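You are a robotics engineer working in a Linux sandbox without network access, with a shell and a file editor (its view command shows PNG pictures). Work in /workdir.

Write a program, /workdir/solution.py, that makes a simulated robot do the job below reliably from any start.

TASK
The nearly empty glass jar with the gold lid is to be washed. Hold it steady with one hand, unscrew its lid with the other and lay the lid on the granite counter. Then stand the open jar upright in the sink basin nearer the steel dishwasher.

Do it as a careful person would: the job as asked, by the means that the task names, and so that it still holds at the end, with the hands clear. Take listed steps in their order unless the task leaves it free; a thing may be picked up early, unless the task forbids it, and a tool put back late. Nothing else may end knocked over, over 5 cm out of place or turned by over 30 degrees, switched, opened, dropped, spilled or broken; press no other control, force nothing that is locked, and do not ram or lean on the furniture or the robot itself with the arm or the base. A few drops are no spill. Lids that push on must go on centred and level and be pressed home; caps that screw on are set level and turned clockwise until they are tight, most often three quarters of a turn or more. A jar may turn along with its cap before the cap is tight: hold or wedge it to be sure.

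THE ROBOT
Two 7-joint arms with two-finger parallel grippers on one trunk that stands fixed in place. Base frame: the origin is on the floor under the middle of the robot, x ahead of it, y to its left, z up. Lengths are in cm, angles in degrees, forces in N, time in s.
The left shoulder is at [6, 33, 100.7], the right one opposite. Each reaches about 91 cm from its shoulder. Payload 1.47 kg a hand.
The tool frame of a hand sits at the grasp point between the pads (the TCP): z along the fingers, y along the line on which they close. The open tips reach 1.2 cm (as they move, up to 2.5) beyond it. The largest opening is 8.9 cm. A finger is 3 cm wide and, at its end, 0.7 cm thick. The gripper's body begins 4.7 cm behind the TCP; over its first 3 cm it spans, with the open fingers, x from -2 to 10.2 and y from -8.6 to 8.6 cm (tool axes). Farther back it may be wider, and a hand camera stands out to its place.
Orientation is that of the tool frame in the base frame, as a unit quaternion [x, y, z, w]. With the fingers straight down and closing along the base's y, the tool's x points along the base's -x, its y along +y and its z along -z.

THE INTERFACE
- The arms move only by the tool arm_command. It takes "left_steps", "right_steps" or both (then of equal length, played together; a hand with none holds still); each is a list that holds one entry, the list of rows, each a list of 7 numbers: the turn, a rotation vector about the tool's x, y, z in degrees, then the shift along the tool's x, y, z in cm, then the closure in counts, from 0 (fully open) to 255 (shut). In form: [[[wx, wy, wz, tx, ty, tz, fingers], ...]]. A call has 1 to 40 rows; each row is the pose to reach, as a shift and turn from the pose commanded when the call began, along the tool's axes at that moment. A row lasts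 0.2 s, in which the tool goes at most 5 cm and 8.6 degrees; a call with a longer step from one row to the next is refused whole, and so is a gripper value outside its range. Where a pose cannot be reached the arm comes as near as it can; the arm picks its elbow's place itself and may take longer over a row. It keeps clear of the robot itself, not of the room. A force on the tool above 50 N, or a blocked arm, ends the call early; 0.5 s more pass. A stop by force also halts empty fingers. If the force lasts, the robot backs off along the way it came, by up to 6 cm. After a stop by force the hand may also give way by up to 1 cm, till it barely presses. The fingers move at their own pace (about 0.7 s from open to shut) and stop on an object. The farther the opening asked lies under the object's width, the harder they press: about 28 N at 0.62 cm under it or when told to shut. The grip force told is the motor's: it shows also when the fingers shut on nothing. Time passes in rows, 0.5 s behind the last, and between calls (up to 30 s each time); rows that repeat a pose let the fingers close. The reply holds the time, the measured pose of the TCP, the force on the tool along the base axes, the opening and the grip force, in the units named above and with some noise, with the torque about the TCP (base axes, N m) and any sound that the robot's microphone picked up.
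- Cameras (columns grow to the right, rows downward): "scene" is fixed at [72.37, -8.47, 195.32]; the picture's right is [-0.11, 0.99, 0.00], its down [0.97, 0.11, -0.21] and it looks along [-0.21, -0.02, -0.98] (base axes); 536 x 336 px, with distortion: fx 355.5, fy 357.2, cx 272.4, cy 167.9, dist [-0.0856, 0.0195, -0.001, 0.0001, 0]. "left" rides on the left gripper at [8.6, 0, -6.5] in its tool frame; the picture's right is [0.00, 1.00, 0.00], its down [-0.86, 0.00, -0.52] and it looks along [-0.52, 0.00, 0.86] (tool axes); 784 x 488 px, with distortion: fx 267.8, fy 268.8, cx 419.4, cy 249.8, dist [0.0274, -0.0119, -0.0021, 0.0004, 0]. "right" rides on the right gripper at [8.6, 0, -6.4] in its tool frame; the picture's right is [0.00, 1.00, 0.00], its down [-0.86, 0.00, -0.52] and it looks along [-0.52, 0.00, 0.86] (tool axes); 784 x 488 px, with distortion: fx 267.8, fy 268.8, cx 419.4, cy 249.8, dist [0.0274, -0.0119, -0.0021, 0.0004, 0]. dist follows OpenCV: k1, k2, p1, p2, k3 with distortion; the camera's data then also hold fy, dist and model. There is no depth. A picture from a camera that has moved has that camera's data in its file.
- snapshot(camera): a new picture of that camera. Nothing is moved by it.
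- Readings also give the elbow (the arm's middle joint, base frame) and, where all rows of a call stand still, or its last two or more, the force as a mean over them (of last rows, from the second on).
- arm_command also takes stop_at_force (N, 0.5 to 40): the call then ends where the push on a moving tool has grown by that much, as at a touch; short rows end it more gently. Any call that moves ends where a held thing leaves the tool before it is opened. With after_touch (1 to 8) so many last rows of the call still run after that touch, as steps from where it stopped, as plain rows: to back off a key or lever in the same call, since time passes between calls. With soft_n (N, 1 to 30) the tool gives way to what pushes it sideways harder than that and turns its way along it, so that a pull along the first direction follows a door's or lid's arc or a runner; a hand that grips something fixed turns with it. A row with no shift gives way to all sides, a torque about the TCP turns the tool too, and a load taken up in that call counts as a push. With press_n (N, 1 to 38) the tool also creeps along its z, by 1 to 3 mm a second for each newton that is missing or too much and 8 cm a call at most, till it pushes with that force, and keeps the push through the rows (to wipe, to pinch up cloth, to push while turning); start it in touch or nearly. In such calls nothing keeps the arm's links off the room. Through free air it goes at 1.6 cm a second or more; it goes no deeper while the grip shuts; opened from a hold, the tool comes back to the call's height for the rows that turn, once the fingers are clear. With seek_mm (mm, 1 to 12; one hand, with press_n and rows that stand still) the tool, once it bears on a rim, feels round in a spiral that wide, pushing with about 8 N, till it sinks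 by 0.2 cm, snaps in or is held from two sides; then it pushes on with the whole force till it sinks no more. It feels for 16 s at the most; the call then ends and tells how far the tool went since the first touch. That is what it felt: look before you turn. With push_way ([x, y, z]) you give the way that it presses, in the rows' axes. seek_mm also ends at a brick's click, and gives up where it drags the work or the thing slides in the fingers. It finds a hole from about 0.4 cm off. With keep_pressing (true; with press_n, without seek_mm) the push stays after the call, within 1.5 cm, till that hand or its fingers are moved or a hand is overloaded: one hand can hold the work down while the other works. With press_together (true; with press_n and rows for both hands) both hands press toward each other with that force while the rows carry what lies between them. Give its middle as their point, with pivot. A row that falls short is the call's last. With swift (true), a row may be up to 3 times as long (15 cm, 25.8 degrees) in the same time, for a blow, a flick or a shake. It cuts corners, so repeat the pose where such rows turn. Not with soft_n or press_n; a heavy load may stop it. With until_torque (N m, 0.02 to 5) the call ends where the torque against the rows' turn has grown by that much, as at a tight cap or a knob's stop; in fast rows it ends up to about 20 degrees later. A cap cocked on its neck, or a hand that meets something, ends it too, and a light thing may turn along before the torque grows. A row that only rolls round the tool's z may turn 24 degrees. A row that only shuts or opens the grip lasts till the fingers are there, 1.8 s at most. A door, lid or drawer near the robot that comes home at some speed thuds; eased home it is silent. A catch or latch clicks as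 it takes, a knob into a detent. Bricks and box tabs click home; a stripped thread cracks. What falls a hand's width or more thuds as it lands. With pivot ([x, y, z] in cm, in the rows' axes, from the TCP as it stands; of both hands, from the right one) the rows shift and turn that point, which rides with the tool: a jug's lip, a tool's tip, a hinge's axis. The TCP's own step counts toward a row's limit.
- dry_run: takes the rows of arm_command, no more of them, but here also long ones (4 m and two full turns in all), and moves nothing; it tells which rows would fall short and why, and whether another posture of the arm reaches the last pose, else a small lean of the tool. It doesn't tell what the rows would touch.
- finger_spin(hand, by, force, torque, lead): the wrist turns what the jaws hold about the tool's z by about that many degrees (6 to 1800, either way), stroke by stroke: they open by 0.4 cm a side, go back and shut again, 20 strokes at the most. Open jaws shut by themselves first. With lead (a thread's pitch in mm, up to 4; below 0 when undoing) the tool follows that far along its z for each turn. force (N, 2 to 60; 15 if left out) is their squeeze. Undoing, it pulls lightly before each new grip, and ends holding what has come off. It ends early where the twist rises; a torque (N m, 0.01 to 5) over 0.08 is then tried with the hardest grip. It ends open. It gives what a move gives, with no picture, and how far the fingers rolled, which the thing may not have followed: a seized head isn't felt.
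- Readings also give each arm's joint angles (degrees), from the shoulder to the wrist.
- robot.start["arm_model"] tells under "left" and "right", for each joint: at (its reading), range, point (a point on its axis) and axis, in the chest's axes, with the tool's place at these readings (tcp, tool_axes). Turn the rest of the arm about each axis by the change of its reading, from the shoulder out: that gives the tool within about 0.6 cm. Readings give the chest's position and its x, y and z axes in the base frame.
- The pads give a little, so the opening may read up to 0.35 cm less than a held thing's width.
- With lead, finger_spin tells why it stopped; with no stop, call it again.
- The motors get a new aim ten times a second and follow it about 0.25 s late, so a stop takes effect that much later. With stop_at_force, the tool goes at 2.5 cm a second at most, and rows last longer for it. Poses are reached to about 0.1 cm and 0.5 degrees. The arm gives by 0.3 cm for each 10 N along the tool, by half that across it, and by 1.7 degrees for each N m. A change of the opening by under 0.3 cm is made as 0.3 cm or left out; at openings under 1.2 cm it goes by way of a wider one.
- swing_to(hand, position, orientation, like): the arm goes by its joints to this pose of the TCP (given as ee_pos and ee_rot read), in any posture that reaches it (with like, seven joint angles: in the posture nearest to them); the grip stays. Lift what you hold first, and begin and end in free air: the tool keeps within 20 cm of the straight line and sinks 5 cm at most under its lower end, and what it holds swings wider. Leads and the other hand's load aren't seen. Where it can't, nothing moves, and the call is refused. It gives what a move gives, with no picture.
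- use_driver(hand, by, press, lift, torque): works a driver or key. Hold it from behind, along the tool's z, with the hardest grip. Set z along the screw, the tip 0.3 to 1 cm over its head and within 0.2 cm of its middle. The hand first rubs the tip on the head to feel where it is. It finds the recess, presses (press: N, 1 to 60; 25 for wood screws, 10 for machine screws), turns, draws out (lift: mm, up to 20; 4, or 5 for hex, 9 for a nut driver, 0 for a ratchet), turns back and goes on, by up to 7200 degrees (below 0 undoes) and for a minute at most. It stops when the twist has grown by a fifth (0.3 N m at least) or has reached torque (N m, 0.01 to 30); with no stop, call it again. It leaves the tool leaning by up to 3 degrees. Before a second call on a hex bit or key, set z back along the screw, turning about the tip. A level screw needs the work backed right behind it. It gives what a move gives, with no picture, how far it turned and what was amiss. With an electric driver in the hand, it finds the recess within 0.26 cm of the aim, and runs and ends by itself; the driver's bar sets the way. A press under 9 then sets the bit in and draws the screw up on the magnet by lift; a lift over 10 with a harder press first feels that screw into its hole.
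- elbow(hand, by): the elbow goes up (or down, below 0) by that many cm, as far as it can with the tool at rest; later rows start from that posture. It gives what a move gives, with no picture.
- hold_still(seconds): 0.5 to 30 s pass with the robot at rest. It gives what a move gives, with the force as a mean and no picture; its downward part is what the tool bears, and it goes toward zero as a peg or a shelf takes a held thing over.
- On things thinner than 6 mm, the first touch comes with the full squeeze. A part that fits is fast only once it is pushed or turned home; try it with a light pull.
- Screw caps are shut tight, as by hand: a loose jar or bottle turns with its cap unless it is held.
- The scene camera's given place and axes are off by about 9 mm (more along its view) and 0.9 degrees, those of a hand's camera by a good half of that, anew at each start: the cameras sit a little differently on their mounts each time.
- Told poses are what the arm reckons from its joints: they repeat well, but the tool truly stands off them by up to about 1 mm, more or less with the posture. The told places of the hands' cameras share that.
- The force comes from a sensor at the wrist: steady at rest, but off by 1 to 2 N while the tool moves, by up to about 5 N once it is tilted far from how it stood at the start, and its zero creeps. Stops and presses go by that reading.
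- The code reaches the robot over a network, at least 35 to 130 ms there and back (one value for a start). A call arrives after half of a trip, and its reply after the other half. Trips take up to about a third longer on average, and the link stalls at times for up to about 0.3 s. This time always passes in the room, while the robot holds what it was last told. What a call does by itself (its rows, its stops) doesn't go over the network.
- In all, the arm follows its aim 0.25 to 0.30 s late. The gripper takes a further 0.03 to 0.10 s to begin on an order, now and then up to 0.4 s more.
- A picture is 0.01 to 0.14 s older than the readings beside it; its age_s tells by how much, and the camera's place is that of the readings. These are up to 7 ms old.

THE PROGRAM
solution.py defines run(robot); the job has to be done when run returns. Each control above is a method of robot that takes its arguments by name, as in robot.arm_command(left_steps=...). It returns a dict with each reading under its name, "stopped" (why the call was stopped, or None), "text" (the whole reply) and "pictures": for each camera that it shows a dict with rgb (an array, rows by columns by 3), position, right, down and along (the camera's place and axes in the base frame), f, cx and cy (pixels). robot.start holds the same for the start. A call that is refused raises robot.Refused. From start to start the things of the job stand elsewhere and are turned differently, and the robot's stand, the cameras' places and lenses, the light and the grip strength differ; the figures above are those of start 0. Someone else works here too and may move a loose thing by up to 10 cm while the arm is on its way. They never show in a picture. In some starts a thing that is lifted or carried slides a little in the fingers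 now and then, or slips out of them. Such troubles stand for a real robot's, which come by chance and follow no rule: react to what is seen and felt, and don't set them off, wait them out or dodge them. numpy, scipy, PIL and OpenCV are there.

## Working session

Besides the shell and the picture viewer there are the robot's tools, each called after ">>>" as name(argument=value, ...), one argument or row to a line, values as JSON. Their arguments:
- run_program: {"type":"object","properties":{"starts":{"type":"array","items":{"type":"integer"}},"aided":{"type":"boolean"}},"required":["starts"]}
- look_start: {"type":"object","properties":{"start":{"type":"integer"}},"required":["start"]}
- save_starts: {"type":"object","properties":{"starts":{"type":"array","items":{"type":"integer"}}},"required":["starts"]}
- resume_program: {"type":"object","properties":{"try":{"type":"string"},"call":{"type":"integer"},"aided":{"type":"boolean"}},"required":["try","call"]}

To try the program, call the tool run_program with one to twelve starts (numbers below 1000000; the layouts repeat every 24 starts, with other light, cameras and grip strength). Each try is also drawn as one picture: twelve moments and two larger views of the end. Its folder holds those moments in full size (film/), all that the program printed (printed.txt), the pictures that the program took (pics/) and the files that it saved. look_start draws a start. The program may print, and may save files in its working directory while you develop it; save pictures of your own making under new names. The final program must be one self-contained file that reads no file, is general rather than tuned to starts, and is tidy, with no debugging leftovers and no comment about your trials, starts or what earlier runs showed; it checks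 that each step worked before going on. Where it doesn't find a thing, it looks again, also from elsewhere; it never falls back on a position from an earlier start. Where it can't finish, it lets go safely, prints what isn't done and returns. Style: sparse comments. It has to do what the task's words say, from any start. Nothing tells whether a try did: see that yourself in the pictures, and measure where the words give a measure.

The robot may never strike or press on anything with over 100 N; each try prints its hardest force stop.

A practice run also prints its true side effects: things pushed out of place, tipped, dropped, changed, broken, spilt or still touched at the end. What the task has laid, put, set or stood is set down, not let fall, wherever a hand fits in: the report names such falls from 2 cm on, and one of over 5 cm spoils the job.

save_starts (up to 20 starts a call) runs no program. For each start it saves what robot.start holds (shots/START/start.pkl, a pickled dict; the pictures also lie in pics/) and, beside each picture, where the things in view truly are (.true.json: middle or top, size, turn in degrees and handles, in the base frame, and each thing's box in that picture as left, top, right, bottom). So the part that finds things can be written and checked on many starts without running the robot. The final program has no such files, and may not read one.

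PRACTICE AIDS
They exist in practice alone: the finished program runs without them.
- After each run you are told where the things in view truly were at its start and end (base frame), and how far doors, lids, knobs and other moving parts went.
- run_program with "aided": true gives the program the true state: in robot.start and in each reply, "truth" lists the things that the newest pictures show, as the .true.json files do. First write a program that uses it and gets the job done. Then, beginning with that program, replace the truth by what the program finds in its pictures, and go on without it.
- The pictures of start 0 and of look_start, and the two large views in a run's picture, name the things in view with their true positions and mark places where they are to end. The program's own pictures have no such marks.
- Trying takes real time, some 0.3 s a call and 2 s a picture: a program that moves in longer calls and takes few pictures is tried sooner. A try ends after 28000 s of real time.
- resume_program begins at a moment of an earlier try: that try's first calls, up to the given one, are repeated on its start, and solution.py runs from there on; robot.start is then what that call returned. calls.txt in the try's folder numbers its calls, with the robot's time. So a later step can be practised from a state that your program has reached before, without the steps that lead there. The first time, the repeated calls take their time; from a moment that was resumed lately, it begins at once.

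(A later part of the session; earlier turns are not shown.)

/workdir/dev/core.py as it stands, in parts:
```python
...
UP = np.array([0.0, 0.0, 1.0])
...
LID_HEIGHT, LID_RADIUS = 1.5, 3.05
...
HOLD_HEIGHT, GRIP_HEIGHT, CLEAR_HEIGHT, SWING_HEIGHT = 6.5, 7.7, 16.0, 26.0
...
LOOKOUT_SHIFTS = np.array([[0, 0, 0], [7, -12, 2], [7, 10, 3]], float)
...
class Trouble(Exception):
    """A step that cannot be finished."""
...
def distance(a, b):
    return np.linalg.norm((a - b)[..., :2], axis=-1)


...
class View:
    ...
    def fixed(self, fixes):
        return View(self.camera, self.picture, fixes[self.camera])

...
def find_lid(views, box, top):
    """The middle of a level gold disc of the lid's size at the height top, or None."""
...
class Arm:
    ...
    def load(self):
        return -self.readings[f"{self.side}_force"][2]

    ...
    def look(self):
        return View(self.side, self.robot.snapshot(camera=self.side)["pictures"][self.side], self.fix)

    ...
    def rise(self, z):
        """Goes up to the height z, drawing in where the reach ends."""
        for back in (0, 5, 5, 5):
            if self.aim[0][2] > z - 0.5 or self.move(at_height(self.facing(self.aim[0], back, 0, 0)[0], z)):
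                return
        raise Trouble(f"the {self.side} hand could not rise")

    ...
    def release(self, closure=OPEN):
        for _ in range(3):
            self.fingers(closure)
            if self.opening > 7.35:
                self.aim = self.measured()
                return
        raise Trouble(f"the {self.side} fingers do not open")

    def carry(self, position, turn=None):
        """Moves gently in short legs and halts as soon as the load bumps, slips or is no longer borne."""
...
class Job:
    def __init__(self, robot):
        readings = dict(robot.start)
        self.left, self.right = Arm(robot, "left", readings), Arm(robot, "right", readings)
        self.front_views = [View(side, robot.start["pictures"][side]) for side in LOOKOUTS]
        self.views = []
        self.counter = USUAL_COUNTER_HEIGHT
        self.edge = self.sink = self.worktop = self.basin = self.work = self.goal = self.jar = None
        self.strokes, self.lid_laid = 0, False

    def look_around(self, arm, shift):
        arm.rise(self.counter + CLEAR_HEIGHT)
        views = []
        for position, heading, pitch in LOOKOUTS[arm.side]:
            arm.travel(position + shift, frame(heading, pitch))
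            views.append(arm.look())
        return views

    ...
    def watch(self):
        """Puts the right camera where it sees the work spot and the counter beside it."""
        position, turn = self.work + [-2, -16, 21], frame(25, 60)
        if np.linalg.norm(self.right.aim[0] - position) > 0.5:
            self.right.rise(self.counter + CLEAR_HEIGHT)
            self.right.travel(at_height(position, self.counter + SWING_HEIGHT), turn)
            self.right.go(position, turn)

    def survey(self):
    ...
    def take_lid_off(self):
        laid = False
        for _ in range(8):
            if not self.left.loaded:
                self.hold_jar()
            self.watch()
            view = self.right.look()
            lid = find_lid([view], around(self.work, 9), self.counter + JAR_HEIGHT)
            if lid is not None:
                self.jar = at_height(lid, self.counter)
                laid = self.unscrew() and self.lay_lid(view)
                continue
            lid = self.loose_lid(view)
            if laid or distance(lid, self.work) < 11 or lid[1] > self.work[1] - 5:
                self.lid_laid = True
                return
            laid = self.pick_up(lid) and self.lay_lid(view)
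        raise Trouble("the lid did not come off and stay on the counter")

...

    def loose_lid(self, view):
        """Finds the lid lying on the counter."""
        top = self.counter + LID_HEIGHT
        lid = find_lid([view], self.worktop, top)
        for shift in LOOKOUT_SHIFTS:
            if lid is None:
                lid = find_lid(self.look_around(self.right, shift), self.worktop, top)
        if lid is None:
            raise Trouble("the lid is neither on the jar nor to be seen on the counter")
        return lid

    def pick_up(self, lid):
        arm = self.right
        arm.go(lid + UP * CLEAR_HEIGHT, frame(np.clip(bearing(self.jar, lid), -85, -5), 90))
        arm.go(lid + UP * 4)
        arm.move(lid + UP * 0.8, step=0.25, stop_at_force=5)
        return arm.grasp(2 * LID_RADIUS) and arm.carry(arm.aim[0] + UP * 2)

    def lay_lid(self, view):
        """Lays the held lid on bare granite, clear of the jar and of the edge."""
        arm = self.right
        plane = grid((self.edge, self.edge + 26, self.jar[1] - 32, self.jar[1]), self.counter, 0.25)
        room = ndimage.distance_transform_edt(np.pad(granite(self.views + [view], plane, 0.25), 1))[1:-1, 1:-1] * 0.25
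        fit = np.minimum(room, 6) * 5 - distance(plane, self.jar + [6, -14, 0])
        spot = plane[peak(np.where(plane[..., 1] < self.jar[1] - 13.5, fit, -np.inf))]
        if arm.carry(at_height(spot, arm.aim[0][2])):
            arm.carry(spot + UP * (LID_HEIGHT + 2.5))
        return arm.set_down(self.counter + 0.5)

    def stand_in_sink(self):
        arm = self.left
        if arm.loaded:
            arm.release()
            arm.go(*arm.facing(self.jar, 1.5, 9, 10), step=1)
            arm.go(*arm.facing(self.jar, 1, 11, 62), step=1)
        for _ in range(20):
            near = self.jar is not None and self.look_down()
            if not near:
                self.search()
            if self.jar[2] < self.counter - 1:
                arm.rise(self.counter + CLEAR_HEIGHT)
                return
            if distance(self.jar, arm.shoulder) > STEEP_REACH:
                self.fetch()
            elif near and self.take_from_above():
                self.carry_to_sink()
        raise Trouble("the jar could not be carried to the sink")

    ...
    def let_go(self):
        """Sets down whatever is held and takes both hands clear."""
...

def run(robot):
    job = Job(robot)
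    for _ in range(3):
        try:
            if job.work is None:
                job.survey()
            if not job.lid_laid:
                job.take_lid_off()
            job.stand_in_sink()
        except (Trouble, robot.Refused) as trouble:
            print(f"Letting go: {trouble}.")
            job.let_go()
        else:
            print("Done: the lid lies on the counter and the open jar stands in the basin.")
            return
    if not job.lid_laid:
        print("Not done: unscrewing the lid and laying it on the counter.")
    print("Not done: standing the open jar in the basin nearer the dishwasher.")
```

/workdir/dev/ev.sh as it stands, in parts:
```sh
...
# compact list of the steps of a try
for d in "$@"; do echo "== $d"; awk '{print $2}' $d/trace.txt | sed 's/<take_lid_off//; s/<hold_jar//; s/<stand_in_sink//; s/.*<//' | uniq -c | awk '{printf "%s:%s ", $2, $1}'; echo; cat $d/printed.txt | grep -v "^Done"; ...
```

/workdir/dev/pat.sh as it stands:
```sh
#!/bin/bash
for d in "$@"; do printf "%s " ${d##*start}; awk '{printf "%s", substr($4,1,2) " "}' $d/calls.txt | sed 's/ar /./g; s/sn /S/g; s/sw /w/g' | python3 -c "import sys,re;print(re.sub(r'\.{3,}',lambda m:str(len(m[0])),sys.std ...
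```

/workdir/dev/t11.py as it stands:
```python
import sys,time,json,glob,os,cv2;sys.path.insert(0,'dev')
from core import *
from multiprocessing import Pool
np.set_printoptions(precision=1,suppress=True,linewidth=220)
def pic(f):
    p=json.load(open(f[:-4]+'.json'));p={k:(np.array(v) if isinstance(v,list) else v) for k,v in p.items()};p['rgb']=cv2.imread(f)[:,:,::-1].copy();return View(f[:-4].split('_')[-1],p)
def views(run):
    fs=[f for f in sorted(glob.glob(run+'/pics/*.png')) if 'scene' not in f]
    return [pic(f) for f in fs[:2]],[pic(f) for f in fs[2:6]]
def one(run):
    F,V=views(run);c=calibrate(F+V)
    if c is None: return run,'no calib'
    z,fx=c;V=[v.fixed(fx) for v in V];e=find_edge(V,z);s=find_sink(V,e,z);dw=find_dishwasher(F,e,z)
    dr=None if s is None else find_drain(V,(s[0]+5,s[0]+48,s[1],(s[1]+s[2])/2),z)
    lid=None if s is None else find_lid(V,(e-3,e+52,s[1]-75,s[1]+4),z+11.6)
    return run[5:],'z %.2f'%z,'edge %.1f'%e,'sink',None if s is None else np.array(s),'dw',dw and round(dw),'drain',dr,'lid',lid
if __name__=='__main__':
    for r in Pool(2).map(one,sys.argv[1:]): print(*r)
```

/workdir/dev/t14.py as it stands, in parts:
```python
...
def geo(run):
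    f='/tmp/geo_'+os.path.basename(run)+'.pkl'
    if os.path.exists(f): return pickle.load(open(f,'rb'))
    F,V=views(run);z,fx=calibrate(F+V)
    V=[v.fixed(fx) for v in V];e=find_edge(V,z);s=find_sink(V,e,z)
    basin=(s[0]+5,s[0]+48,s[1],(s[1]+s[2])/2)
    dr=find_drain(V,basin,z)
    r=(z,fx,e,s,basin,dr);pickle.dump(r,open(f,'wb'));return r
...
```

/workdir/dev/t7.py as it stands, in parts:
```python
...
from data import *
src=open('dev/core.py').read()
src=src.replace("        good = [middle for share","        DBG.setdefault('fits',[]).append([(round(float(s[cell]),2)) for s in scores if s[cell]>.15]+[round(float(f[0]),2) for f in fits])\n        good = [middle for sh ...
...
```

```bash
cd /workdir && for s in 11 16 5 9; do echo == $s; a=$(grep -n "pull_lid" runs/030_start$s/trace.txt | head -1 | cut -d: -f1); n=14; [ $s = 11 ] && n=34; [ $s = 16 ] && n=18; [ $s = 5 ] && n=20;  sed -n "$a,$((a+n))p" runs/030_start$s/trace.txt | sed 's/, /,/g; s/ q .*//; s/<take_lid_off//; s/<unscrew<unscrew/<u/; s/go<unscrew/go/' | cut -c1-150; done
```

```text
== 11
69 pull_lid<pull_lid<unscrew r 115.1 [58.3,-15.0,106.8] F [0.2,-0.5,-0.2] 6.12 j[58.7,-14.7,97.2] l[58.0,-15.1,105.6]1 
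70 pull_lid<u r 116.3 [58.2,-15.1,106.0] F [-0.1,-0.1,0.0] 6.12 j[58.7,-14.7,97.2] l[57.9,-15.2,104.8]1 
71 release<pull_lid<unscrew r 117.3 [58.2,-15.1,106.0] F [0.0,-0.1,0.0] 8.87 j[58.7,-14.7,97.2] l[56.3,-15.9,102.3]45 
72 release<u r 118.2 [58.2,-15.1,106.0] F [0.0,-0.1,0.0] 8.87 j[58.7,-14.7,97.2] l[56.3,-15.9,102.3]45 
73 rise<watch r 119.2 [58.2,-15.0,107.5] F [0.3,-0.3,0.0] 8.87 j[58.7,-14.7,97.2] l[56.3,-15.9,102.3]45 
74 travel<watch r 120.7 [55.1,-16.1,117.6] F [0.0,-0.3,0.2] 8.87 j[58.6,-14.7,97.2] l[56.3,-15.9,102.3]45 
75 travel<watch r 122.8 [56.2,-30.5,117.6] F [0.2,-0.3,0.2] 8.87 j[58.6,-14.7,97.2] l[56.3,-16.0,102.3]45 
76 watch r 124.0 [56.2,-30.4,112.6] F [0.2,-0.5,0.1] 8.87 j[58.6,-14.7,97.2] l[56.3,-15.9,102.3]45 
77 look r j[58.6,-14.7,97.2] l[56.3,-15.9,102.3]45
78 unscrew<unscrew r 127.8 [57.1,-15.7,113.9] F [0.4,-0.3,0.3] 8.87 j[58.6,-14.7,97.2] l[56.3,-15.9,102.3]45 
79 unscrew<unscrew r 129.0 [57.1,-15.7,107.4] F [0.0,-0.4,0.1] 8.87 j[58.6,-14.7,97.2] l[56.3,-15.9,102.3]45 
80 unscrew<unscrew r 131.2 [57.1,-15.7,104.0] F [0.2,-0.4,0.3] 8.87 j[58.6,-14.7,97.2] l[56.3,-15.9,102.3]45 
81 grasp<u r 133.2 [57.0,-15.4,105.0] F [-5.8,1.2,14.2] 2.92 j[58.9,-14.5,97.2] l[56.3,-15.4,102.4]59 
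82 release<grasp<unscrew r 135.6 [56.8,-15.3,105.1] F [0.2,-0.4,0.0] 8.84 j[58.6,-14.7,97.2] l[55.9,-14.5,102.1]58 
83 rise<watch r 136.6 [57.1,-15.7,106.4] F [0.1,-0.3,0.1] 8.84 j[58.6,-14.7,97.2] l[56.0,-14.5,102.1]58 
84 rise<watch r 137.8 [52.3,-17.3,107.5] F [-0.1,-0.5,0.2] 8.84 j[58.6,-14.7,97.2] l[55.9,-14.5,102.1]58 
85 travel<watch r 139.3 [52.3,-17.3,117.5] F [0.0,-0.3,0.1] 8.84 j[58.6,-14.7,97.2] l[55.9,-14.5,102.1]58 
86 travel<watch r 142.8 [56.2,-30.5,117.5] F [0.3,-0.2,0.1] 8.84 j[58.6,-14.7,97.2] l[55.9,-14.5,102.1]58 
87 watch r 144.0 [56.2,-30.5,112.5] F [0.2,-0.2,-0.1] 8.84 j[58.6,-14.7,97.2] l[55.9,-14.5,102.1]58 
88 look r j[58.6,-14.7,97.2] l[55.9,-14.5,102.1]58
89 travel<look_around<loose_lid r 145.4 [56.2,-30.6,117.0] F [0.3,-0.2,0.1] 8.84 j[58.6,-14.7,97.2] l[55.9,-14.5,102.1]58 
90 travel<look_around<loose_lid r 147.1 [56.0,-30.0,117.0] F [0.5,-0.1,-0.1] 8.84 j[58.6,-14.7,97.2] l[55.9,-14.5,102.1]58 
91 look<look_around<loose_lid r j[58.6,-14.7,97.2] l[55.9,-14.5,102.1]58
92 travel<look_around<loose_lid r 150.1 [52.0,-28.0,116.0] F [0.0,-0.2,-0.2] 8.84 j[58.6,-14.7,97.2] l[55.9,-14.5,102.1]58 
93 look<look_around<loose_lid r j[58.6,-14.7,97.2] l[55.9,-14.5,102.1]58
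94 release<stand_in_sink l 151.4 [58.1,-14.2,98.1] F [0.1,-0.6,0.0] 8.87 j[58.6,-14.7,97.1] l[55.1,-13.5,100.5]78 
95 stand_in_sink l 153.0 [56.0,-14.6,100.4] F [0.4,-0.4,-0.3] 8.87 j[58.0,-15.0,97.3]3 
96 stand_in_sink l 155.2 [56.4,-15.0,102.6] F [-0.2,-0.4,0.0] 8.87 j[58.0,-15.0,97.1]  heard: thud,thud
97 look_down<stand_in_sink l 156.5 [55.7,-14.3,105.5] F [-0.2,-0.5,0.0] 8.87 j[58.0,-15.0,97.1] 
98 look<look_down<stand_in_sink l j[58.0,-15.0,97.1]
99 take_from_above<stand_in_sink l 157.8 [57.2,-14.5,105.0] F [-0.4,-0.6,0.1] 8.87 j[58.0,-15.0,97.1] 
100 take_from_above<stand_in_sink l 160.8 [57.6,-14.8,99.2] F [-0.1,-0.4,0.1] 8.87 j[58.0,-15.0,97.1] 
101 grasp<take_from_above<stand_in_sink l 162.4 [57.6,-14.9,99.2] F [0.0,-0.2,-0.1] 7.04 j[57.9,-15.1,97.2] 
102 carry<carry_to_sink<stand_in_sink l 164.0 [57.6,-14.9,101.8] F [-0.1,-0.6,-2.0] 7.04 j[57.9,-15.2,99.7] 
103 carry<carry_to_sink<stand_in_sink l 166.7 [60.5,-10.8,101.7] F [-0.2,-0.4,-2.1] 7.04 j[60.8,-11.0,99.6] 
== 16
54 pull_lid<pull_lid<unscrew r 91.2 [58.3,-24.5,106.8] F [-0.2,0.3,0.0] 6.11 j[58.3,-24.4,97.2] l[58.2,-24.5,105.7] 
55 pull_lid<u r 92.8 [57.5,-24.1,106.4] F [0.1,0.0,0.0] 6.11 j[58.3,-24.4,97.2] l[57.4,-24.1,105.3] 
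56 release<pull_lid<unscrew r 94.0 [57.5,-24.1,106.4] F [0.1,0.2,0.2] 8.88 j[58.3,-24.4,97.2] l[55.5,-23.1,101.5]65 
57 release<u r 94.8 [57.5,-24.1,106.4] F [0.1,0.3,0.3] 8.88 j[58.3,-24.4,97.2] l[55.5,-23.1,101.5]65 
58 rise<watch r 95.8 [57.5,-24.1,107.5] F [0.1,0.2,0.0] 8.88 j[58.3,-24.4,97.2] l[55.5,-23.1,101.5]65 
59 travel<watch r 97.2 [57.2,-24.2,117.4] F [0.1,0.3,0.1] 8.88 j[58.3,-24.3,97.2] l[55.5,-23.0,101.5]65 
60 travel<watch r 99.5 [56.2,-40.3,117.5] F [0.2,0.3,0.0] 8.88 j[58.3,-24.4,97.2] l[55.5,-23.0,101.5]65 
61 watch r 100.8 [56.2,-40.2,112.5] F [0.1,0.0,0.1] 8.88 j[58.3,-24.3,97.2] l[55.5,-23.0,101.5]65 
62 look r j[58.3,-24.4,97.2] l[55.5,-23.0,101.5]65
63 travel<look_around<loose_lid r 102.1 [56.2,-40.3,117.0] F [0.2,0.2,0.0] 8.88 j[58.3,-24.4,97.2] l[55.5,-23.0,101.5]65 
64 travel<look_around<loose_lid r 103.6 [56.0,-29.9,117.1] F [0.3,-0.1,-0.5] 8.88 j[58.3,-24.3,97.2] l[55.5,-23.0,101.5]65 
65 look<look_around<loose_lid r j[58.3,-24.3,97.2] l[55.5,-23.0,101.5]65
66 travel<look_around<loose_lid r 106.5 [52.0,-28.0,116.0] F [0.1,0.2,0.6] 8.88 j[58.3,-24.4,97.2] l[55.5,-23.0,101.5]65 
67 look<look_around<loose_lid r j[58.3,-24.4,97.2] l[55.5,-23.0,101.5]65
68 release<stand_in_sink l 107.7 [57.9,-23.9,98.0] F [-0.1,-0.1,0.3] 8.88 j[58.3,-24.3,97.1] l[55.1,-22.7,100.8]75 
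69 stand_in_sink l 109.1 [57.4,-23.4,100.5] F [-0.1,-0.4,0.2] 8.88 j[58.3,-24.3,97.1] 
70 stand_in_sink l 111.3 [57.7,-23.8,102.3] F [-2.8,3.0,-2.8] 8.88 j[58.3,-24.3,97.1]  heard: thud
71 look_down<stand_in_sink l 112.5 [57.3,-23.1,104.3] F [1.7,1.3,-18.7] 8.88 j[58.3,-24.3,97.1] 
72 release<set_down<let_go r 113.3 [51.9,-28.0,117.7] F [-1.7,-1.3,19.0] 8.99 j[58.3,-24.3,97.1] 
== 5
54 pull_lid<pull_lid<unscrew r 91.5 [58.6,-14.6,107.0] F [0.2,0.2,0.0] 6.12 j[58.6,-14.5,97.2] l[58.5,-14.5,105.7] 
55 pull_lid<u r 93.0 [58.9,-14.3,105.7] F [-0.2,0.1,-0.1] 6.12 j[58.6,-14.5,97.2] l[58.8,-14.3,104.5] 
56 release<pull_lid<unscrew r 93.9 [58.9,-14.3,105.7] F [0.0,0.0,0.1] 8.88 j[58.6,-14.5,97.2] l[58.6,-14.5,102.7] 
57 release<u r 94.7 [58.9,-14.3,105.7] F [0.0,0.2,0.2] 8.88 j[58.6,-14.5,97.2] l[58.6,-14.5,102.7] 
58 rise<watch r 95.7 [58.9,-14.2,107.5] F [0.0,0.2,0.2] 8.88 j[58.6,-14.5,97.2] l[58.6,-14.5,102.7] 
59 travel<watch r 97.3 [55.0,-15.6,117.5] F [-0.1,0.4,0.1] 8.88 j[58.6,-14.5,97.2] l[58.6,-14.5,102.7] 
60 travel<watch r 99.3 [56.6,-30.5,117.5] F [0.0,0.4,0.0] 8.88 j[58.6,-14.5,97.2] l[58.6,-14.5,102.7] 
61 watch r 100.5 [56.5,-30.5,112.5] F [-0.2,0.3,0.4] 8.88 j[58.6,-14.5,97.2] l[58.6,-14.5,102.7] 
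62 look r j[58.6,-14.5,97.2] l[58.6,-14.5,102.7]
63 unscrew<unscrew r 104.2 [58.5,-14.4,113.9] F [0.2,0.0,0.1] 8.88 j[58.6,-14.5,97.2] l[58.6,-14.5,102.7] 
64 unscrew<unscrew r 105.4 [58.5,-14.4,107.4] F [0.2,0.1,-0.2] 8.88 j[58.6,-14.5,97.2] l[58.6,-14.5,102.7] 
65 unscrew<unscrew r 107.6 [58.6,-14.3,103.9] F [-0.2,0.1,0.2] 8.88 j[58.6,-14.5,97.2] l[58.6,-14.5,102.7] 
66 grasp<u r 109.3 [58.6,-14.3,104.0] F [0.0,0.1,0.0] 6.07 j[58.6,-14.5,97.2] l[58.6,-14.5,102.7] 
67 unscrew<unscrew r 112.1 [58.6,-14.5,104.0] F [-1.2,-2.5,0.7] 6.05 j[58.8,-14.5,97.2] l[58.8,-14.5,102.7] 
68 pull_lid<pull_lid<unscrew r 113.5 [58.5,-14.5,104.1] F [-1.0,-2.6,-0.3] 6.05 j[58.7,-14.5,97.3] l[58.7,-14.5,102.8] TOUCH
69 unscrew<unscrew r 114.2 [58.6,-14.4,104.0] F [-0.7,-3.3,0.3] 6.05 j[58.8,-14.4,97.2] l[58.8,-14.4,102.8] 
70 release<u r 115.2 [58.6,-14.2,104.0] F [0.2,0.3,0.1] 7.44 j[58.7,-14.6,97.3] l[58.8,-14.5,102.8] 
71 unscrew<unscrew r 118.0 [58.6,-14.3,103.9] F [0.0,0.0,0.0] 7.44 j[58.7,-14.5,97.3] l[58.8,-14.5,102.8] 
72 grasp<u r 119.6 [58.6,-14.4,103.9] F [2.9,0.7,-0.1] 6.07 j[58.6,-14.6,97.3] l[58.6,-14.6,102.8] 
73 unscrew<unscrew r 122.3 [58.6,-14.5,103.9] F [3.6,-0.6,-0.5] 6.05 j[58.6,-14.5,97.3] l[58.6,-14.5,102.9] 
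74 pull_lid<pull_lid<unscrew r 125.3 [58.5,-14.3,106.9] F [0.2,0.3,0.2] 6.05 j[58.7,-14.5,97.3] l[58.6,-14.3,105.8]1 
== 9
54 pull_lid<pull_lid<unscrew r 89.7 [57.8,-19.8,106.8] F [-0.2,0.0,0.0] 6.08 j[57.8,-19.6,97.2] l[57.6,-19.8,105.7] 
55 pull_lid<u r 91.0 [57.7,-20.0,106.1] F [-0.1,0.2,0.3] 6.08 j[57.8,-19.6,97.2] l[57.5,-20.0,105.0] 
56 release<pull_lid<unscrew r 92.2 [57.7,-20.0,106.1] F [0.0,0.0,0.3] 8.87 j[57.8,-19.6,97.2] l[57.8,-19.7,102.7] 
57 release<u r 93.0 [57.7,-20.0,106.1] F [0.1,0.1,0.3] 8.87 j[57.8,-19.6,97.2] l[57.8,-19.7,102.7] 
58 rise<watch r 94.0 [57.8,-20.0,107.3] F [-0.2,0.2,0.3] 8.87 j[57.8,-19.6,97.2] l[57.8,-19.7,102.7] 
59 travel<watch r 95.5 [56.4,-20.3,117.4] F [-0.2,0.1,0.1] 8.87 j[57.8,-19.6,97.2] l[57.8,-19.7,102.7] 
60 travel<watch r 98.4 [55.8,-35.4,117.4] F [-0.2,0.3,0.4] 8.87 j[57.8,-19.7,97.2] l[57.8,-19.7,102.7] 
61 watch r 100.4 [55.8,-35.5,112.4] F [-0.4,0.1,0.3] 8.87 j[57.8,-19.7,97.2] l[57.8,-19.7,102.7] 
62 look r j[57.8,-19.7,97.2] l[57.8,-19.7,102.7]
63 unscrew<unscrew r 104.1 [57.8,-19.6,113.8] F [-0.1,0.1,0.4] 8.87 j[57.8,-19.6,97.2] l[57.8,-19.7,102.7] 
64 unscrew<unscrew r 105.4 [57.8,-19.6,107.3] F [0.1,0.0,0.4] 8.87 j[57.8,-19.6,97.2] l[57.8,-19.7,102.7] 
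65 unscrew<unscrew r 107.6 [57.8,-19.6,103.9] F [-0.1,0.0,0.7] 8.87 j[57.8,-19.6,97.2] l[57.8,-19.7,102.7] 
66 grasp<u r 109.4 [57.7,-19.6,103.9] F [-0.1,0.0,0.8] 6.08 j[57.8,-19.7,97.2] l[57.8,-19.7,102.7] 
67 unscrew<unscrew r 112.2 [58.0,-19.6,103.9] F [9.0,1.4,0.5] 6.04 j[57.0,-19.8,97.4]5 l[56.6,-19.5,102.9]5 
68 pull_lid<pull_lid<unscrew r 115.4 [57.8,-19.6,106.8] F [-0.3,-0.1,0.4] 6.04 j[57.6,-19.5,97.3]5 l[56.3,-19.5,105.8]5 
```

```bash
cd /workdir && python3 - <<'EOF'
p='dev/core.py';s=open(p).read()
def rep(a,b):
    global s
    assert s.count(a)==1,a
    s=s.replace(a,b)
def between(a,b,new):
    global s
    i=s.index(a);j=s.index(b,i) if b else len(s)
    s=s[:i]+new+s[j:]
rep("self.goal = self.jar = None","self.goal = self.jar = self.lid = None")
rep("self.strokes, self.lid_laid = 0, False","self.strokes, self.lid_laid, self.jar_stood = 0, False, False")
rep("""            lid = self.loose_lid(view)
            if laid or distance(lid, self.work) < 11 or lid[1] > self.work[1] - 5:
                self.lid_laid = True
                return
            laid = self.pick_up(lid) and self.lay_lid(view)
""","""            if not self.lid_lies(view):
                raise Trouble("the lid is neither on the jar nor to be seen on the counter")
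            if laid or distance(self.lid, self.work) < 11 or self.lid[1] > self.work[1] - 5:
                self.lid_laid = True
                return
            laid = self.pick_up(self.lid) and self.lay_lid(view)
""")
between("    def loose_lid(self","    def pick_up(self",'''    def lid_lies(self, first_view):
        """Looks for the lid on the counter; a sighting counts if it agrees with its last place or with another."""
        places = [] if self.lid is None else [self.lid]
        more_views = (view for shift in LOOKOUT_SHIFTS for view in self.look_around(self.right, shift))
        for view in itertools.chain([first_view], more_views):
            lid = find_lid([view], self.worktop, self.counter + LID_HEIGHT)
            if lid is not None:
                if any(distance(lid, place) < 1.2 for place in places):
                    self.lid = lid
                    return True
                places.append(lid)
        return False

''')
rep("""            arm.carry(spot + UP * (LID_HEIGHT + 2.5))
        return arm.set_down""","""            arm.carry(spot + UP * (LID_HEIGHT + 2.5))
        self.lid = arm.position
        return arm.set_down""")
rep("""        arm = self.left
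        if arm.loaded:
            arm.release()
""","""        arm = self.left
        self.watch()
        if arm.loaded:
            arm.release()
""")
rep("""            if self.jar[2] < self.counter - 1:
                arm.rise(self.counter + CLEAR_HEIGHT)
                return
""","""            if self.jar[2] < self.counter - 1:
                self.jar_stood = True
                arm.rise(self.counter + CLEAR_HEIGHT)
                return
""")
between("def run(robot):",None,'''def run(robot):
    job = Job(robot)
    for _ in range(3):
        try:
            if job.work is None:
                job.survey()
            if not job.lid_laid:
                job.take_lid_off()
            if not job.jar_stood:
                job.stand_in_sink()
            job.lid_laid = job.lid_lies(job.right.look())
            break
        except (Trouble, robot.Refused) as trouble:
            print(f"Letting go: {trouble}.")
            job.let_go()
    if not job.lid_laid:
        print("Not done: unscrewing the lid and laying it on the counter.")
    if not job.jar_stood:
        print("Not done: standing the open jar in the basin nearer the dishwasher.")
    if job.lid_laid and job.jar_stood:
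        print("Done: the lid lies on the counter and the open jar stands in the basin.")
''')
open(p,'w').write(s)
EOF
awk 'length>120' dev/core.py; python3 -m pyflakes dev/core.py 2>/dev/null; grep -n "loose_lid" dev/core.py; (cat dev/core.py dev/fault3.py; echo "MODES = ['askew','askew','beside']"; cat dev/wrap.py) > solution.py
```

```text
(no output)
```

>>> run_program(
  starts=[1031,3,11,16,20,22],
  aided=true,
)

```text
start 1031: the program ran to its end; ended at 195 s after 111 calls; force stops 0; side effects: none; picture: runs/031_start1031/film.png
truly, at the start (base frame, cm): apple butter jar middle [73.6, -25.2, 97.1], turned 0.0 degrees; disposer sink top [81.7, 17.5, 74.5], turned 0.0 degrees; dishwasher cycle button middle [51.4, -65.5, 82.9], slid to -0.0 (shut 0.0, open 0.2); dishwasher start button middle [51.4, -71.0, 82.9], slid to -0.0 (shut 0.0, open 0.2)
truly, at the end (base frame, cm): apple butter jar middle [75.9, 9.5, 80.1], turned 33.0 degrees; disposer sink top [81.7, 17.5, 74.5], turned 0.0 degrees; lid middle [64.9, -29.1, 92.2], turned 94.0 degrees; yellow rag middle [72.4, 37.4, 91.5], its own corners [[64.3, 34.6, 88.4], [79.8, 34.4, 88.1], [80.4, 40.3, 89.6], [64.8, 40.6, 89.4]], 47% lying open; loofah scrubber middle [84.0, 37.6, 93.8]; squeezed lemon half middle [104.7, -1.8, 94.3], turned -50.0 degrees; hand soap bottle middle [109.0, 5.5, 100.4], turned -62.0 degrees; faucet spout middle [102.4, 36.5, 100.8], turned to 33.0 degrees (shut -45.0, open 45.0); paper towel roll middle [110.3, -14.2, 106.7], turned 0.0 degrees
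truly, parts that move: dishwasher cycle button slides from 0 (shut) to 2 (open) mm: -0 at the start, -0 to -0 on the way, -0 at the end; dishwasher start button slides from 0 (shut) to 2 (open) mm: -0 at the start, -0 to -0 on the way, -0 at the end; disposer plate turns from 0 (shut) to 360 (open) degrees: 0 at the start, 0 to 0 on the way, 0 at the end; faucet spout turns from -45 (shut) to 45 (open) degrees: 33 at the start, 33 to 33 on the way, 33 at the end
mode askew
askew [-0.3 -0.4 -0.4]
Done: the lid lies on the counter and the open jar stands in the basin.

start 3: the program ran to its end; ended at 209 s after 120 calls; force stops 0; side effects: none; picture: runs/031_start3/film.png
truly, at the start (base frame, cm): apple butter jar middle [69.9, -35.9, 97.1], turned 38.0 degrees; disposer sink top [81.7, 12.5, 74.5], turned 0.0 degrees; lid middle [69.9, -35.9, 102.4], turned 38.0 degrees
truly, at the end (base frame, cm): apple butter jar middle [75.8, 4.5, 80.1], turned 77.0 degrees; disposer sink top [81.7, 12.5, 74.5], turned 0.0 degrees; lid middle [65.4, -33.8, 92.2], turned 28.0 degrees; yellow rag middle [72.4, 32.4, 91.5], its own corners [[64.3, 29.6, 88.4], [79.8, 29.4, 88.1], [80.4, 35.3, 89.6], [64.8, 35.6, 89.4]], 47% lying open; loofah scrubber middle [84.0, 32.6, 93.8]; squeezed lemon half middle [104.7, -6.8, 94.3], turned -50.0 degrees; faucet spout middle [102.4, 31.5, 100.8], turned to 33.0 degrees (shut -45.0, open 45.0); paper towel roll middle [110.3, -19.2, 106.7], turned 0.0 degrees
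truly, parts that move: disposer plate turns from 0 (shut) to 360 (open) degrees: 0 at the start, 0 to 0 on the way, 0 at the end; faucet spout turns from -45 (shut) to 45 (open) degrees: 33 at the start, 33 to 33 on the way, 33 at the end
mode askew
askew [-0.1  0.1 -0.4]
Done: the lid lies on the counter and the open jar stands in the basin.

start 11: the program ran to its end; ended at 228 s after 127 calls; force stops 0; side effects: none; picture: runs/031_start11/film.png
truly, at the start (base frame, cm): apple butter jar middle [82.5, -14.0, 97.1], turned -159.0 degrees; disposer sink top [81.7, 17.5, 74.5], turned 0.0 degrees
truly, at the end (base frame, cm): apple butter jar middle [75.5, 9.5, 80.1], turned -124.0 degrees; disposer sink top [81.7, 17.5, 74.5], turned 0.0 degrees; lid middle [64.4, -28.7, 92.2], turned -99.0 degrees; yellow rag middle [72.4, 37.4, 91.5], its own corners [[64.3, 34.6, 88.4], [79.8, 34.4, 88.1], [80.4, 40.3, 89.6], [64.8, 40.6, 89.4]], 47% lying open; loofah scrubber middle [84.0, 37.6, 93.8]; faucet spout middle [102.4, 36.5, 100.8], turned to 33.0 degrees (shut -45.0, open 45.0); faucet lever middle [103.3, 37.5, 106.3], turned to -0.0 degrees (shut 0.0, open 28.0)
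truly, parts that move: disposer plate turns from 0 (shut) to 360 (open) degrees: 0 at the start, 0 to 0 on the way, 0 at the end; faucet spout turns from -45 (shut) to 45 (open) degrees: 33 at the start, 33 to 33 on the way, 33 at the end; faucet lever turns from 0 (shut) to 28 (open) degrees: -0 at the start, -0 to -0 on the way, -0 at the end
mode askew
askew [ 0.8  0.2 -1.3]
Done: the lid lies on the counter and the open jar stands in the basin.

start 16: the program ran to its end; ended at 205 s after 116 calls; force stops 0; side effects: none; picture: runs/031_start16/film.png
truly, at the start (base frame, cm): apple butter jar middle [71.7, -30.6, 97.1], turned 113.0 degrees; disposer sink top [81.7, 7.5, 74.5], turned 0.0 degrees
truly, at the end (base frame, cm): apple butter jar middle [75.7, -0.5, 80.1], turned 141.0 degrees; disposer sink top [81.7, 7.5, 74.5], turned 0.0 degrees; lid middle [64.2, -38.2, 92.2], turned 85.0 degrees; yellow rag middle [72.4, 27.4, 91.5], its own corners [[64.3, 24.6, 88.4], [79.8, 24.4, 88.1], [80.4, 30.3, 89.6], [64.8, 30.6, 89.4]], 47% lying open; loofah scrubber middle [84.0, 27.6, 93.8]; hand soap pump middle [108.7, -3.9, 110.7], slid to -0.0 (shut 0.0, open 1.3); squeezed lemon half middle [104.7, -11.8, 94.3], turned -50.0 degrees; hand soap bottle middle [109.0, -4.5, 100.4], turned -62.0 degrees; faucet spout middle [102.4, 26.5, 100.8], turned to 33.0 degrees (shut -45.0, open 45.0); faucet lever middle [103.3, 27.5, 106.3], turned to -0.0 degrees (shut 0.0, open 28.0); paper towel roll middle [110.3, -24.2, 106.7], turned 0.0 degrees; dish foam bottle middle [118.2, 0.3, 102.7], turned -50.0 degrees
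truly, parts that move: hand soap pump slides from 0 (shut) to 13 (open) mm: -0 at the start, -0 to -0 on the way, -0 at the end; disposer plate turns from 0 (shut) to 360 (open) degrees: 0 at the start, 0 to 0 on the way, 0 at the end; faucet spout turns from -45 (shut) to 45 (open) degrees: 33 at the start, 33 to 33 on the way, 33 at the end; faucet lever turns from 0 (shut) to 28 (open) degrees: -0 at the start, -0 to -0 on the way, -0 at the end
mode askew
askew [ 0.1  0.1 -0.3]
Done: the lid lies on the counter and the open jar stands in the basin.

start 20: the program ran to its end; ended at 211 s after 125 calls; force stops 0; side effects: none; picture: runs/031_start20/film.png
truly, at the start (base frame, cm): apple butter jar middle [84.3, -25.9, 97.1], turned -38.0 degrees; disposer sink top [81.7, 17.5, 74.5], turned 0.0 degrees
truly, at the end (base frame, cm): 
mode beside
beside [ 0.8 -7.   0. ]
Letting go: staged.
Done: the lid lies on the counter and the open jar stands in the basin.

start 22: the program ran to its end; ended at 211 s after 117 calls; force stops 0; side effects: none; picture: runs/031_start22/film.png
truly, at the start (base frame, cm): apple butter jar middle [80.1, -28.5, 97.1], turned -49.0 degrees; disposer sink top [81.7, 7.5, 74.5], turned 0.0 degrees
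truly, at the end (base frame, cm): apple butter jar middle [75.4, -0.6, 80.1], turned -11.0 degrees; disposer sink top [81.7, 7.5, 74.5], turned 0.0 degrees; lid middle [63.6, -37.9, 92.2], turned 18.0 degrees; yellow rag middle [72.4, 27.4, 91.5], its own corners [[64.3, 24.6, 88.4], [79.8, 24.4, 88.1], [80.4, 30.3, 89.6], [64.8, 30.6, 89.4]], 47% lying open; hand soap pump middle [108.7, -3.9, 110.7], slid to -0.0 (shut 0.0, open 1.3); squeezed lemon half middle [104.7, -11.8, 94.3], turned -50.0 degrees; hand soap bottle middle [109.0, -4.5, 100.4], turned -62.0 degrees; paper towel roll middle [110.3, -24.2, 106.7], turned 0.0 degrees
truly, parts that move: hand soap pump slides from 0 (shut) to 13 (open) mm: -0 at the start, -0 to -0 on the way, -0 at the end; spray bottle trigger turns from 0 (shut) to 20 (open) degrees: -0 at the start, -0 to -0 on the way, -0 at the end; disposer plate turns from 0 (shut) to 360 (open) degrees: 0 at the start, 0 to 0 on the way, 0 at the end
mode askew
askew [-0.3 -0.2 -0.6]
Done: the lid lies on the counter and the open jar stands in the basin.
```

```bash
cd /workdir && bash dev/pat.sh runs/031_*; tail -9 runs/031_start20/trace.txt | sed 's/, /,/g; s/ q .*//' | cut -c1-150; cat > dev/t15.py <<'EOF'
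import sys;sys.path.insert(0,'dev')
from t14 import *
for run in sys.argv[1:]:
    z,fx,e,s,basin,dr=geo(run)
    L=json.load(open(run+'/log.json'))[1:]
    fs=[f for f in sorted(glob.glob(run+'/pics/*.png')) if 'scene' not in f]
    for l in L:
        if not ('loose_lid' in l['tag'] or 'lid_lies' in l['tag'] or l['tag'] in('look<take_lid_off','look')): continue
        f=min(fs,key=lambda f:np.linalg.norm(np.array(json.load(open(f[:-4]+'.json'))['position'])-l['pos']))
        lid=find_lid([pic(f).fixed(fx)],(e-3,e+52,s[1]-75,s[1]+4),z+1.5)
        print(run[-8:],l['tag'][:26],lid,[(t['centre'],t.get('tilt')) for t in l['truth'] if t['name']=='lid'])
EOF
python3 dev/t15.py runs/030_start11 runs/030_start16 runs/031_start20
```

```text
1031 wSwSwSwSw.S.S13w.wS.S.S..S24w.S.wSwS13w.S4S18S.S
11 wSwSwSwSw.S.S14w.wS.S.S..S23w.S24w.S4S9S18S.S
16 wSwSwSwSw.S.S13w.wS.S.S..S23w.S24w.S4S18S.S
20 wSwSwSwSw.S.S15w.wS.S.S..S24w5wwS.S.S..S.wSwS12w.S4S18S.S
22 wSwSwSwSw.S.S14w.wS.S.S..S23w.S24w.S4S18S.S
3 wSwSwSwSw.S.S13w.wS.S.S..S23w.S18w.S4S9S18S.S
117 carry<carry_to_sink<stand_in_sink l 199.7 [75.6,10.1,89.6] F [0.5,0.7,-1.5] 6.93  
118 carry<carry_to_sink<stand_in_sink l 202.2 [75.7,10.1,85.5] F [0.3,0.9,-2.0] 6.93  
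119 set_down<carry_to_sink<stand_in_sink l 205.1 [75.7,10.1,83.2] F [0.5,1.0,-1.6] 6.93  TOUCH
120 set_down<carry_to_sink<stand_in_sink l 206.3 [75.8,10.1,83.2] F [0.9,1.0,0.0] 6.93  TOUCH
121 release<set_down<carry_to_sink l 207.3 [75.7,10.1,83.2] F [0.0,0.6,0.3] 8.88  
122 look_down<stand_in_sink l 208.7 [73.8,10.8,89.6] F [0.3,0.8,-0.2] 8.88  
123 look<look_down<stand_in_sink l 
124 rise<stand_in_sink l 210.9 [73.7,10.9,107.4] F [0.7,1.2,0.0] 8.88  
125 look r 
_start11 look<take_lid_off None [([58.7, -14.6, 102.4], 0)]
_start11 look<take_lid_off [54.4 -6.1 93. ] [([56.3, -15.9, 102.3], 45)]
_start11 look<take_lid_off None [([55.9, -14.5, 102.1], 58)]
_start11 look<look_around<loose_lid None [([55.9, -14.5, 102.1], 58)]
_start11 look<look_around<loose_lid [58.6 -6.8 93. ] [([55.9, -14.5, 102.1], 58)]
_start16 look<take_lid_off None [([58.3, -24.4, 102.4], 0)]
_start16 look<take_lid_off None [([55.5, -23.0, 101.5], 65)]
_start16 look<look_around<loose_lid None [([55.5, -23.0, 101.5], 65)]
_start16 look<look_around<loose_lid [ 57.1 -21.6  93. ] [([55.5, -23.0, 101.5], 65)]
_start20 look<take_lid_off None [([58.2, -13.9, 102.4], 0)]
_start20 look<take_lid_off [ 59.3 -29.7  92.9] [([59.1, -29.6, 92.2], 180)]
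_start20 look<take_lid_off [ 63.1 -28.1  92.9] []
_start20 look [ 63.1 -28.2  92.9] []
```

View /workdir/runs/031_start20/film.png

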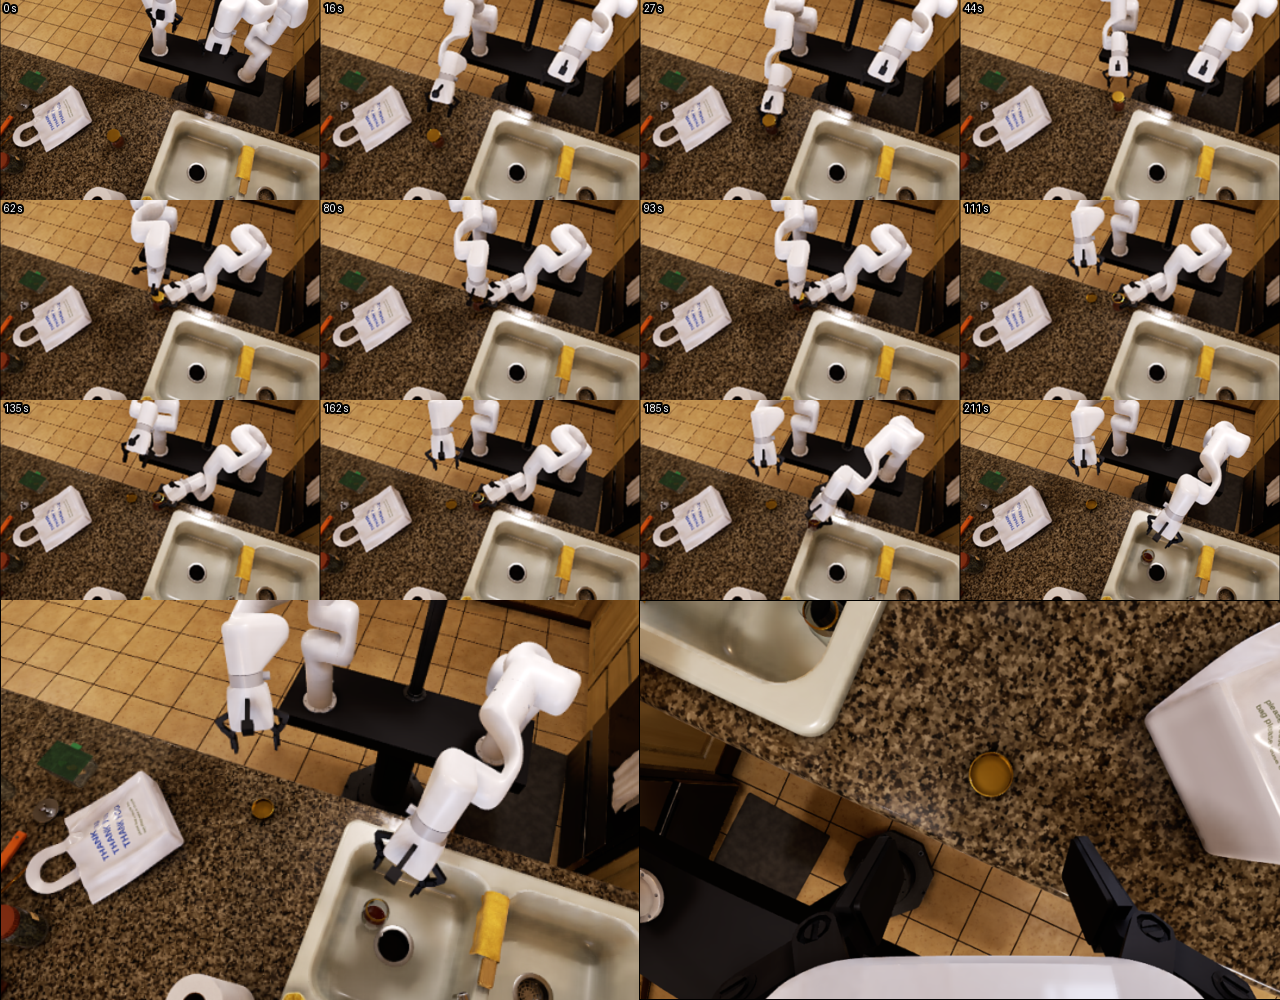

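```bash
cd /workdir && cp dev/core.py solution.py && python3 -c "import ast;ast.parse(open('solution.py').read())" && grep -c "truth\|open(" solution.py; wc -l solution.py
```

```text
0
828 solution.py
```

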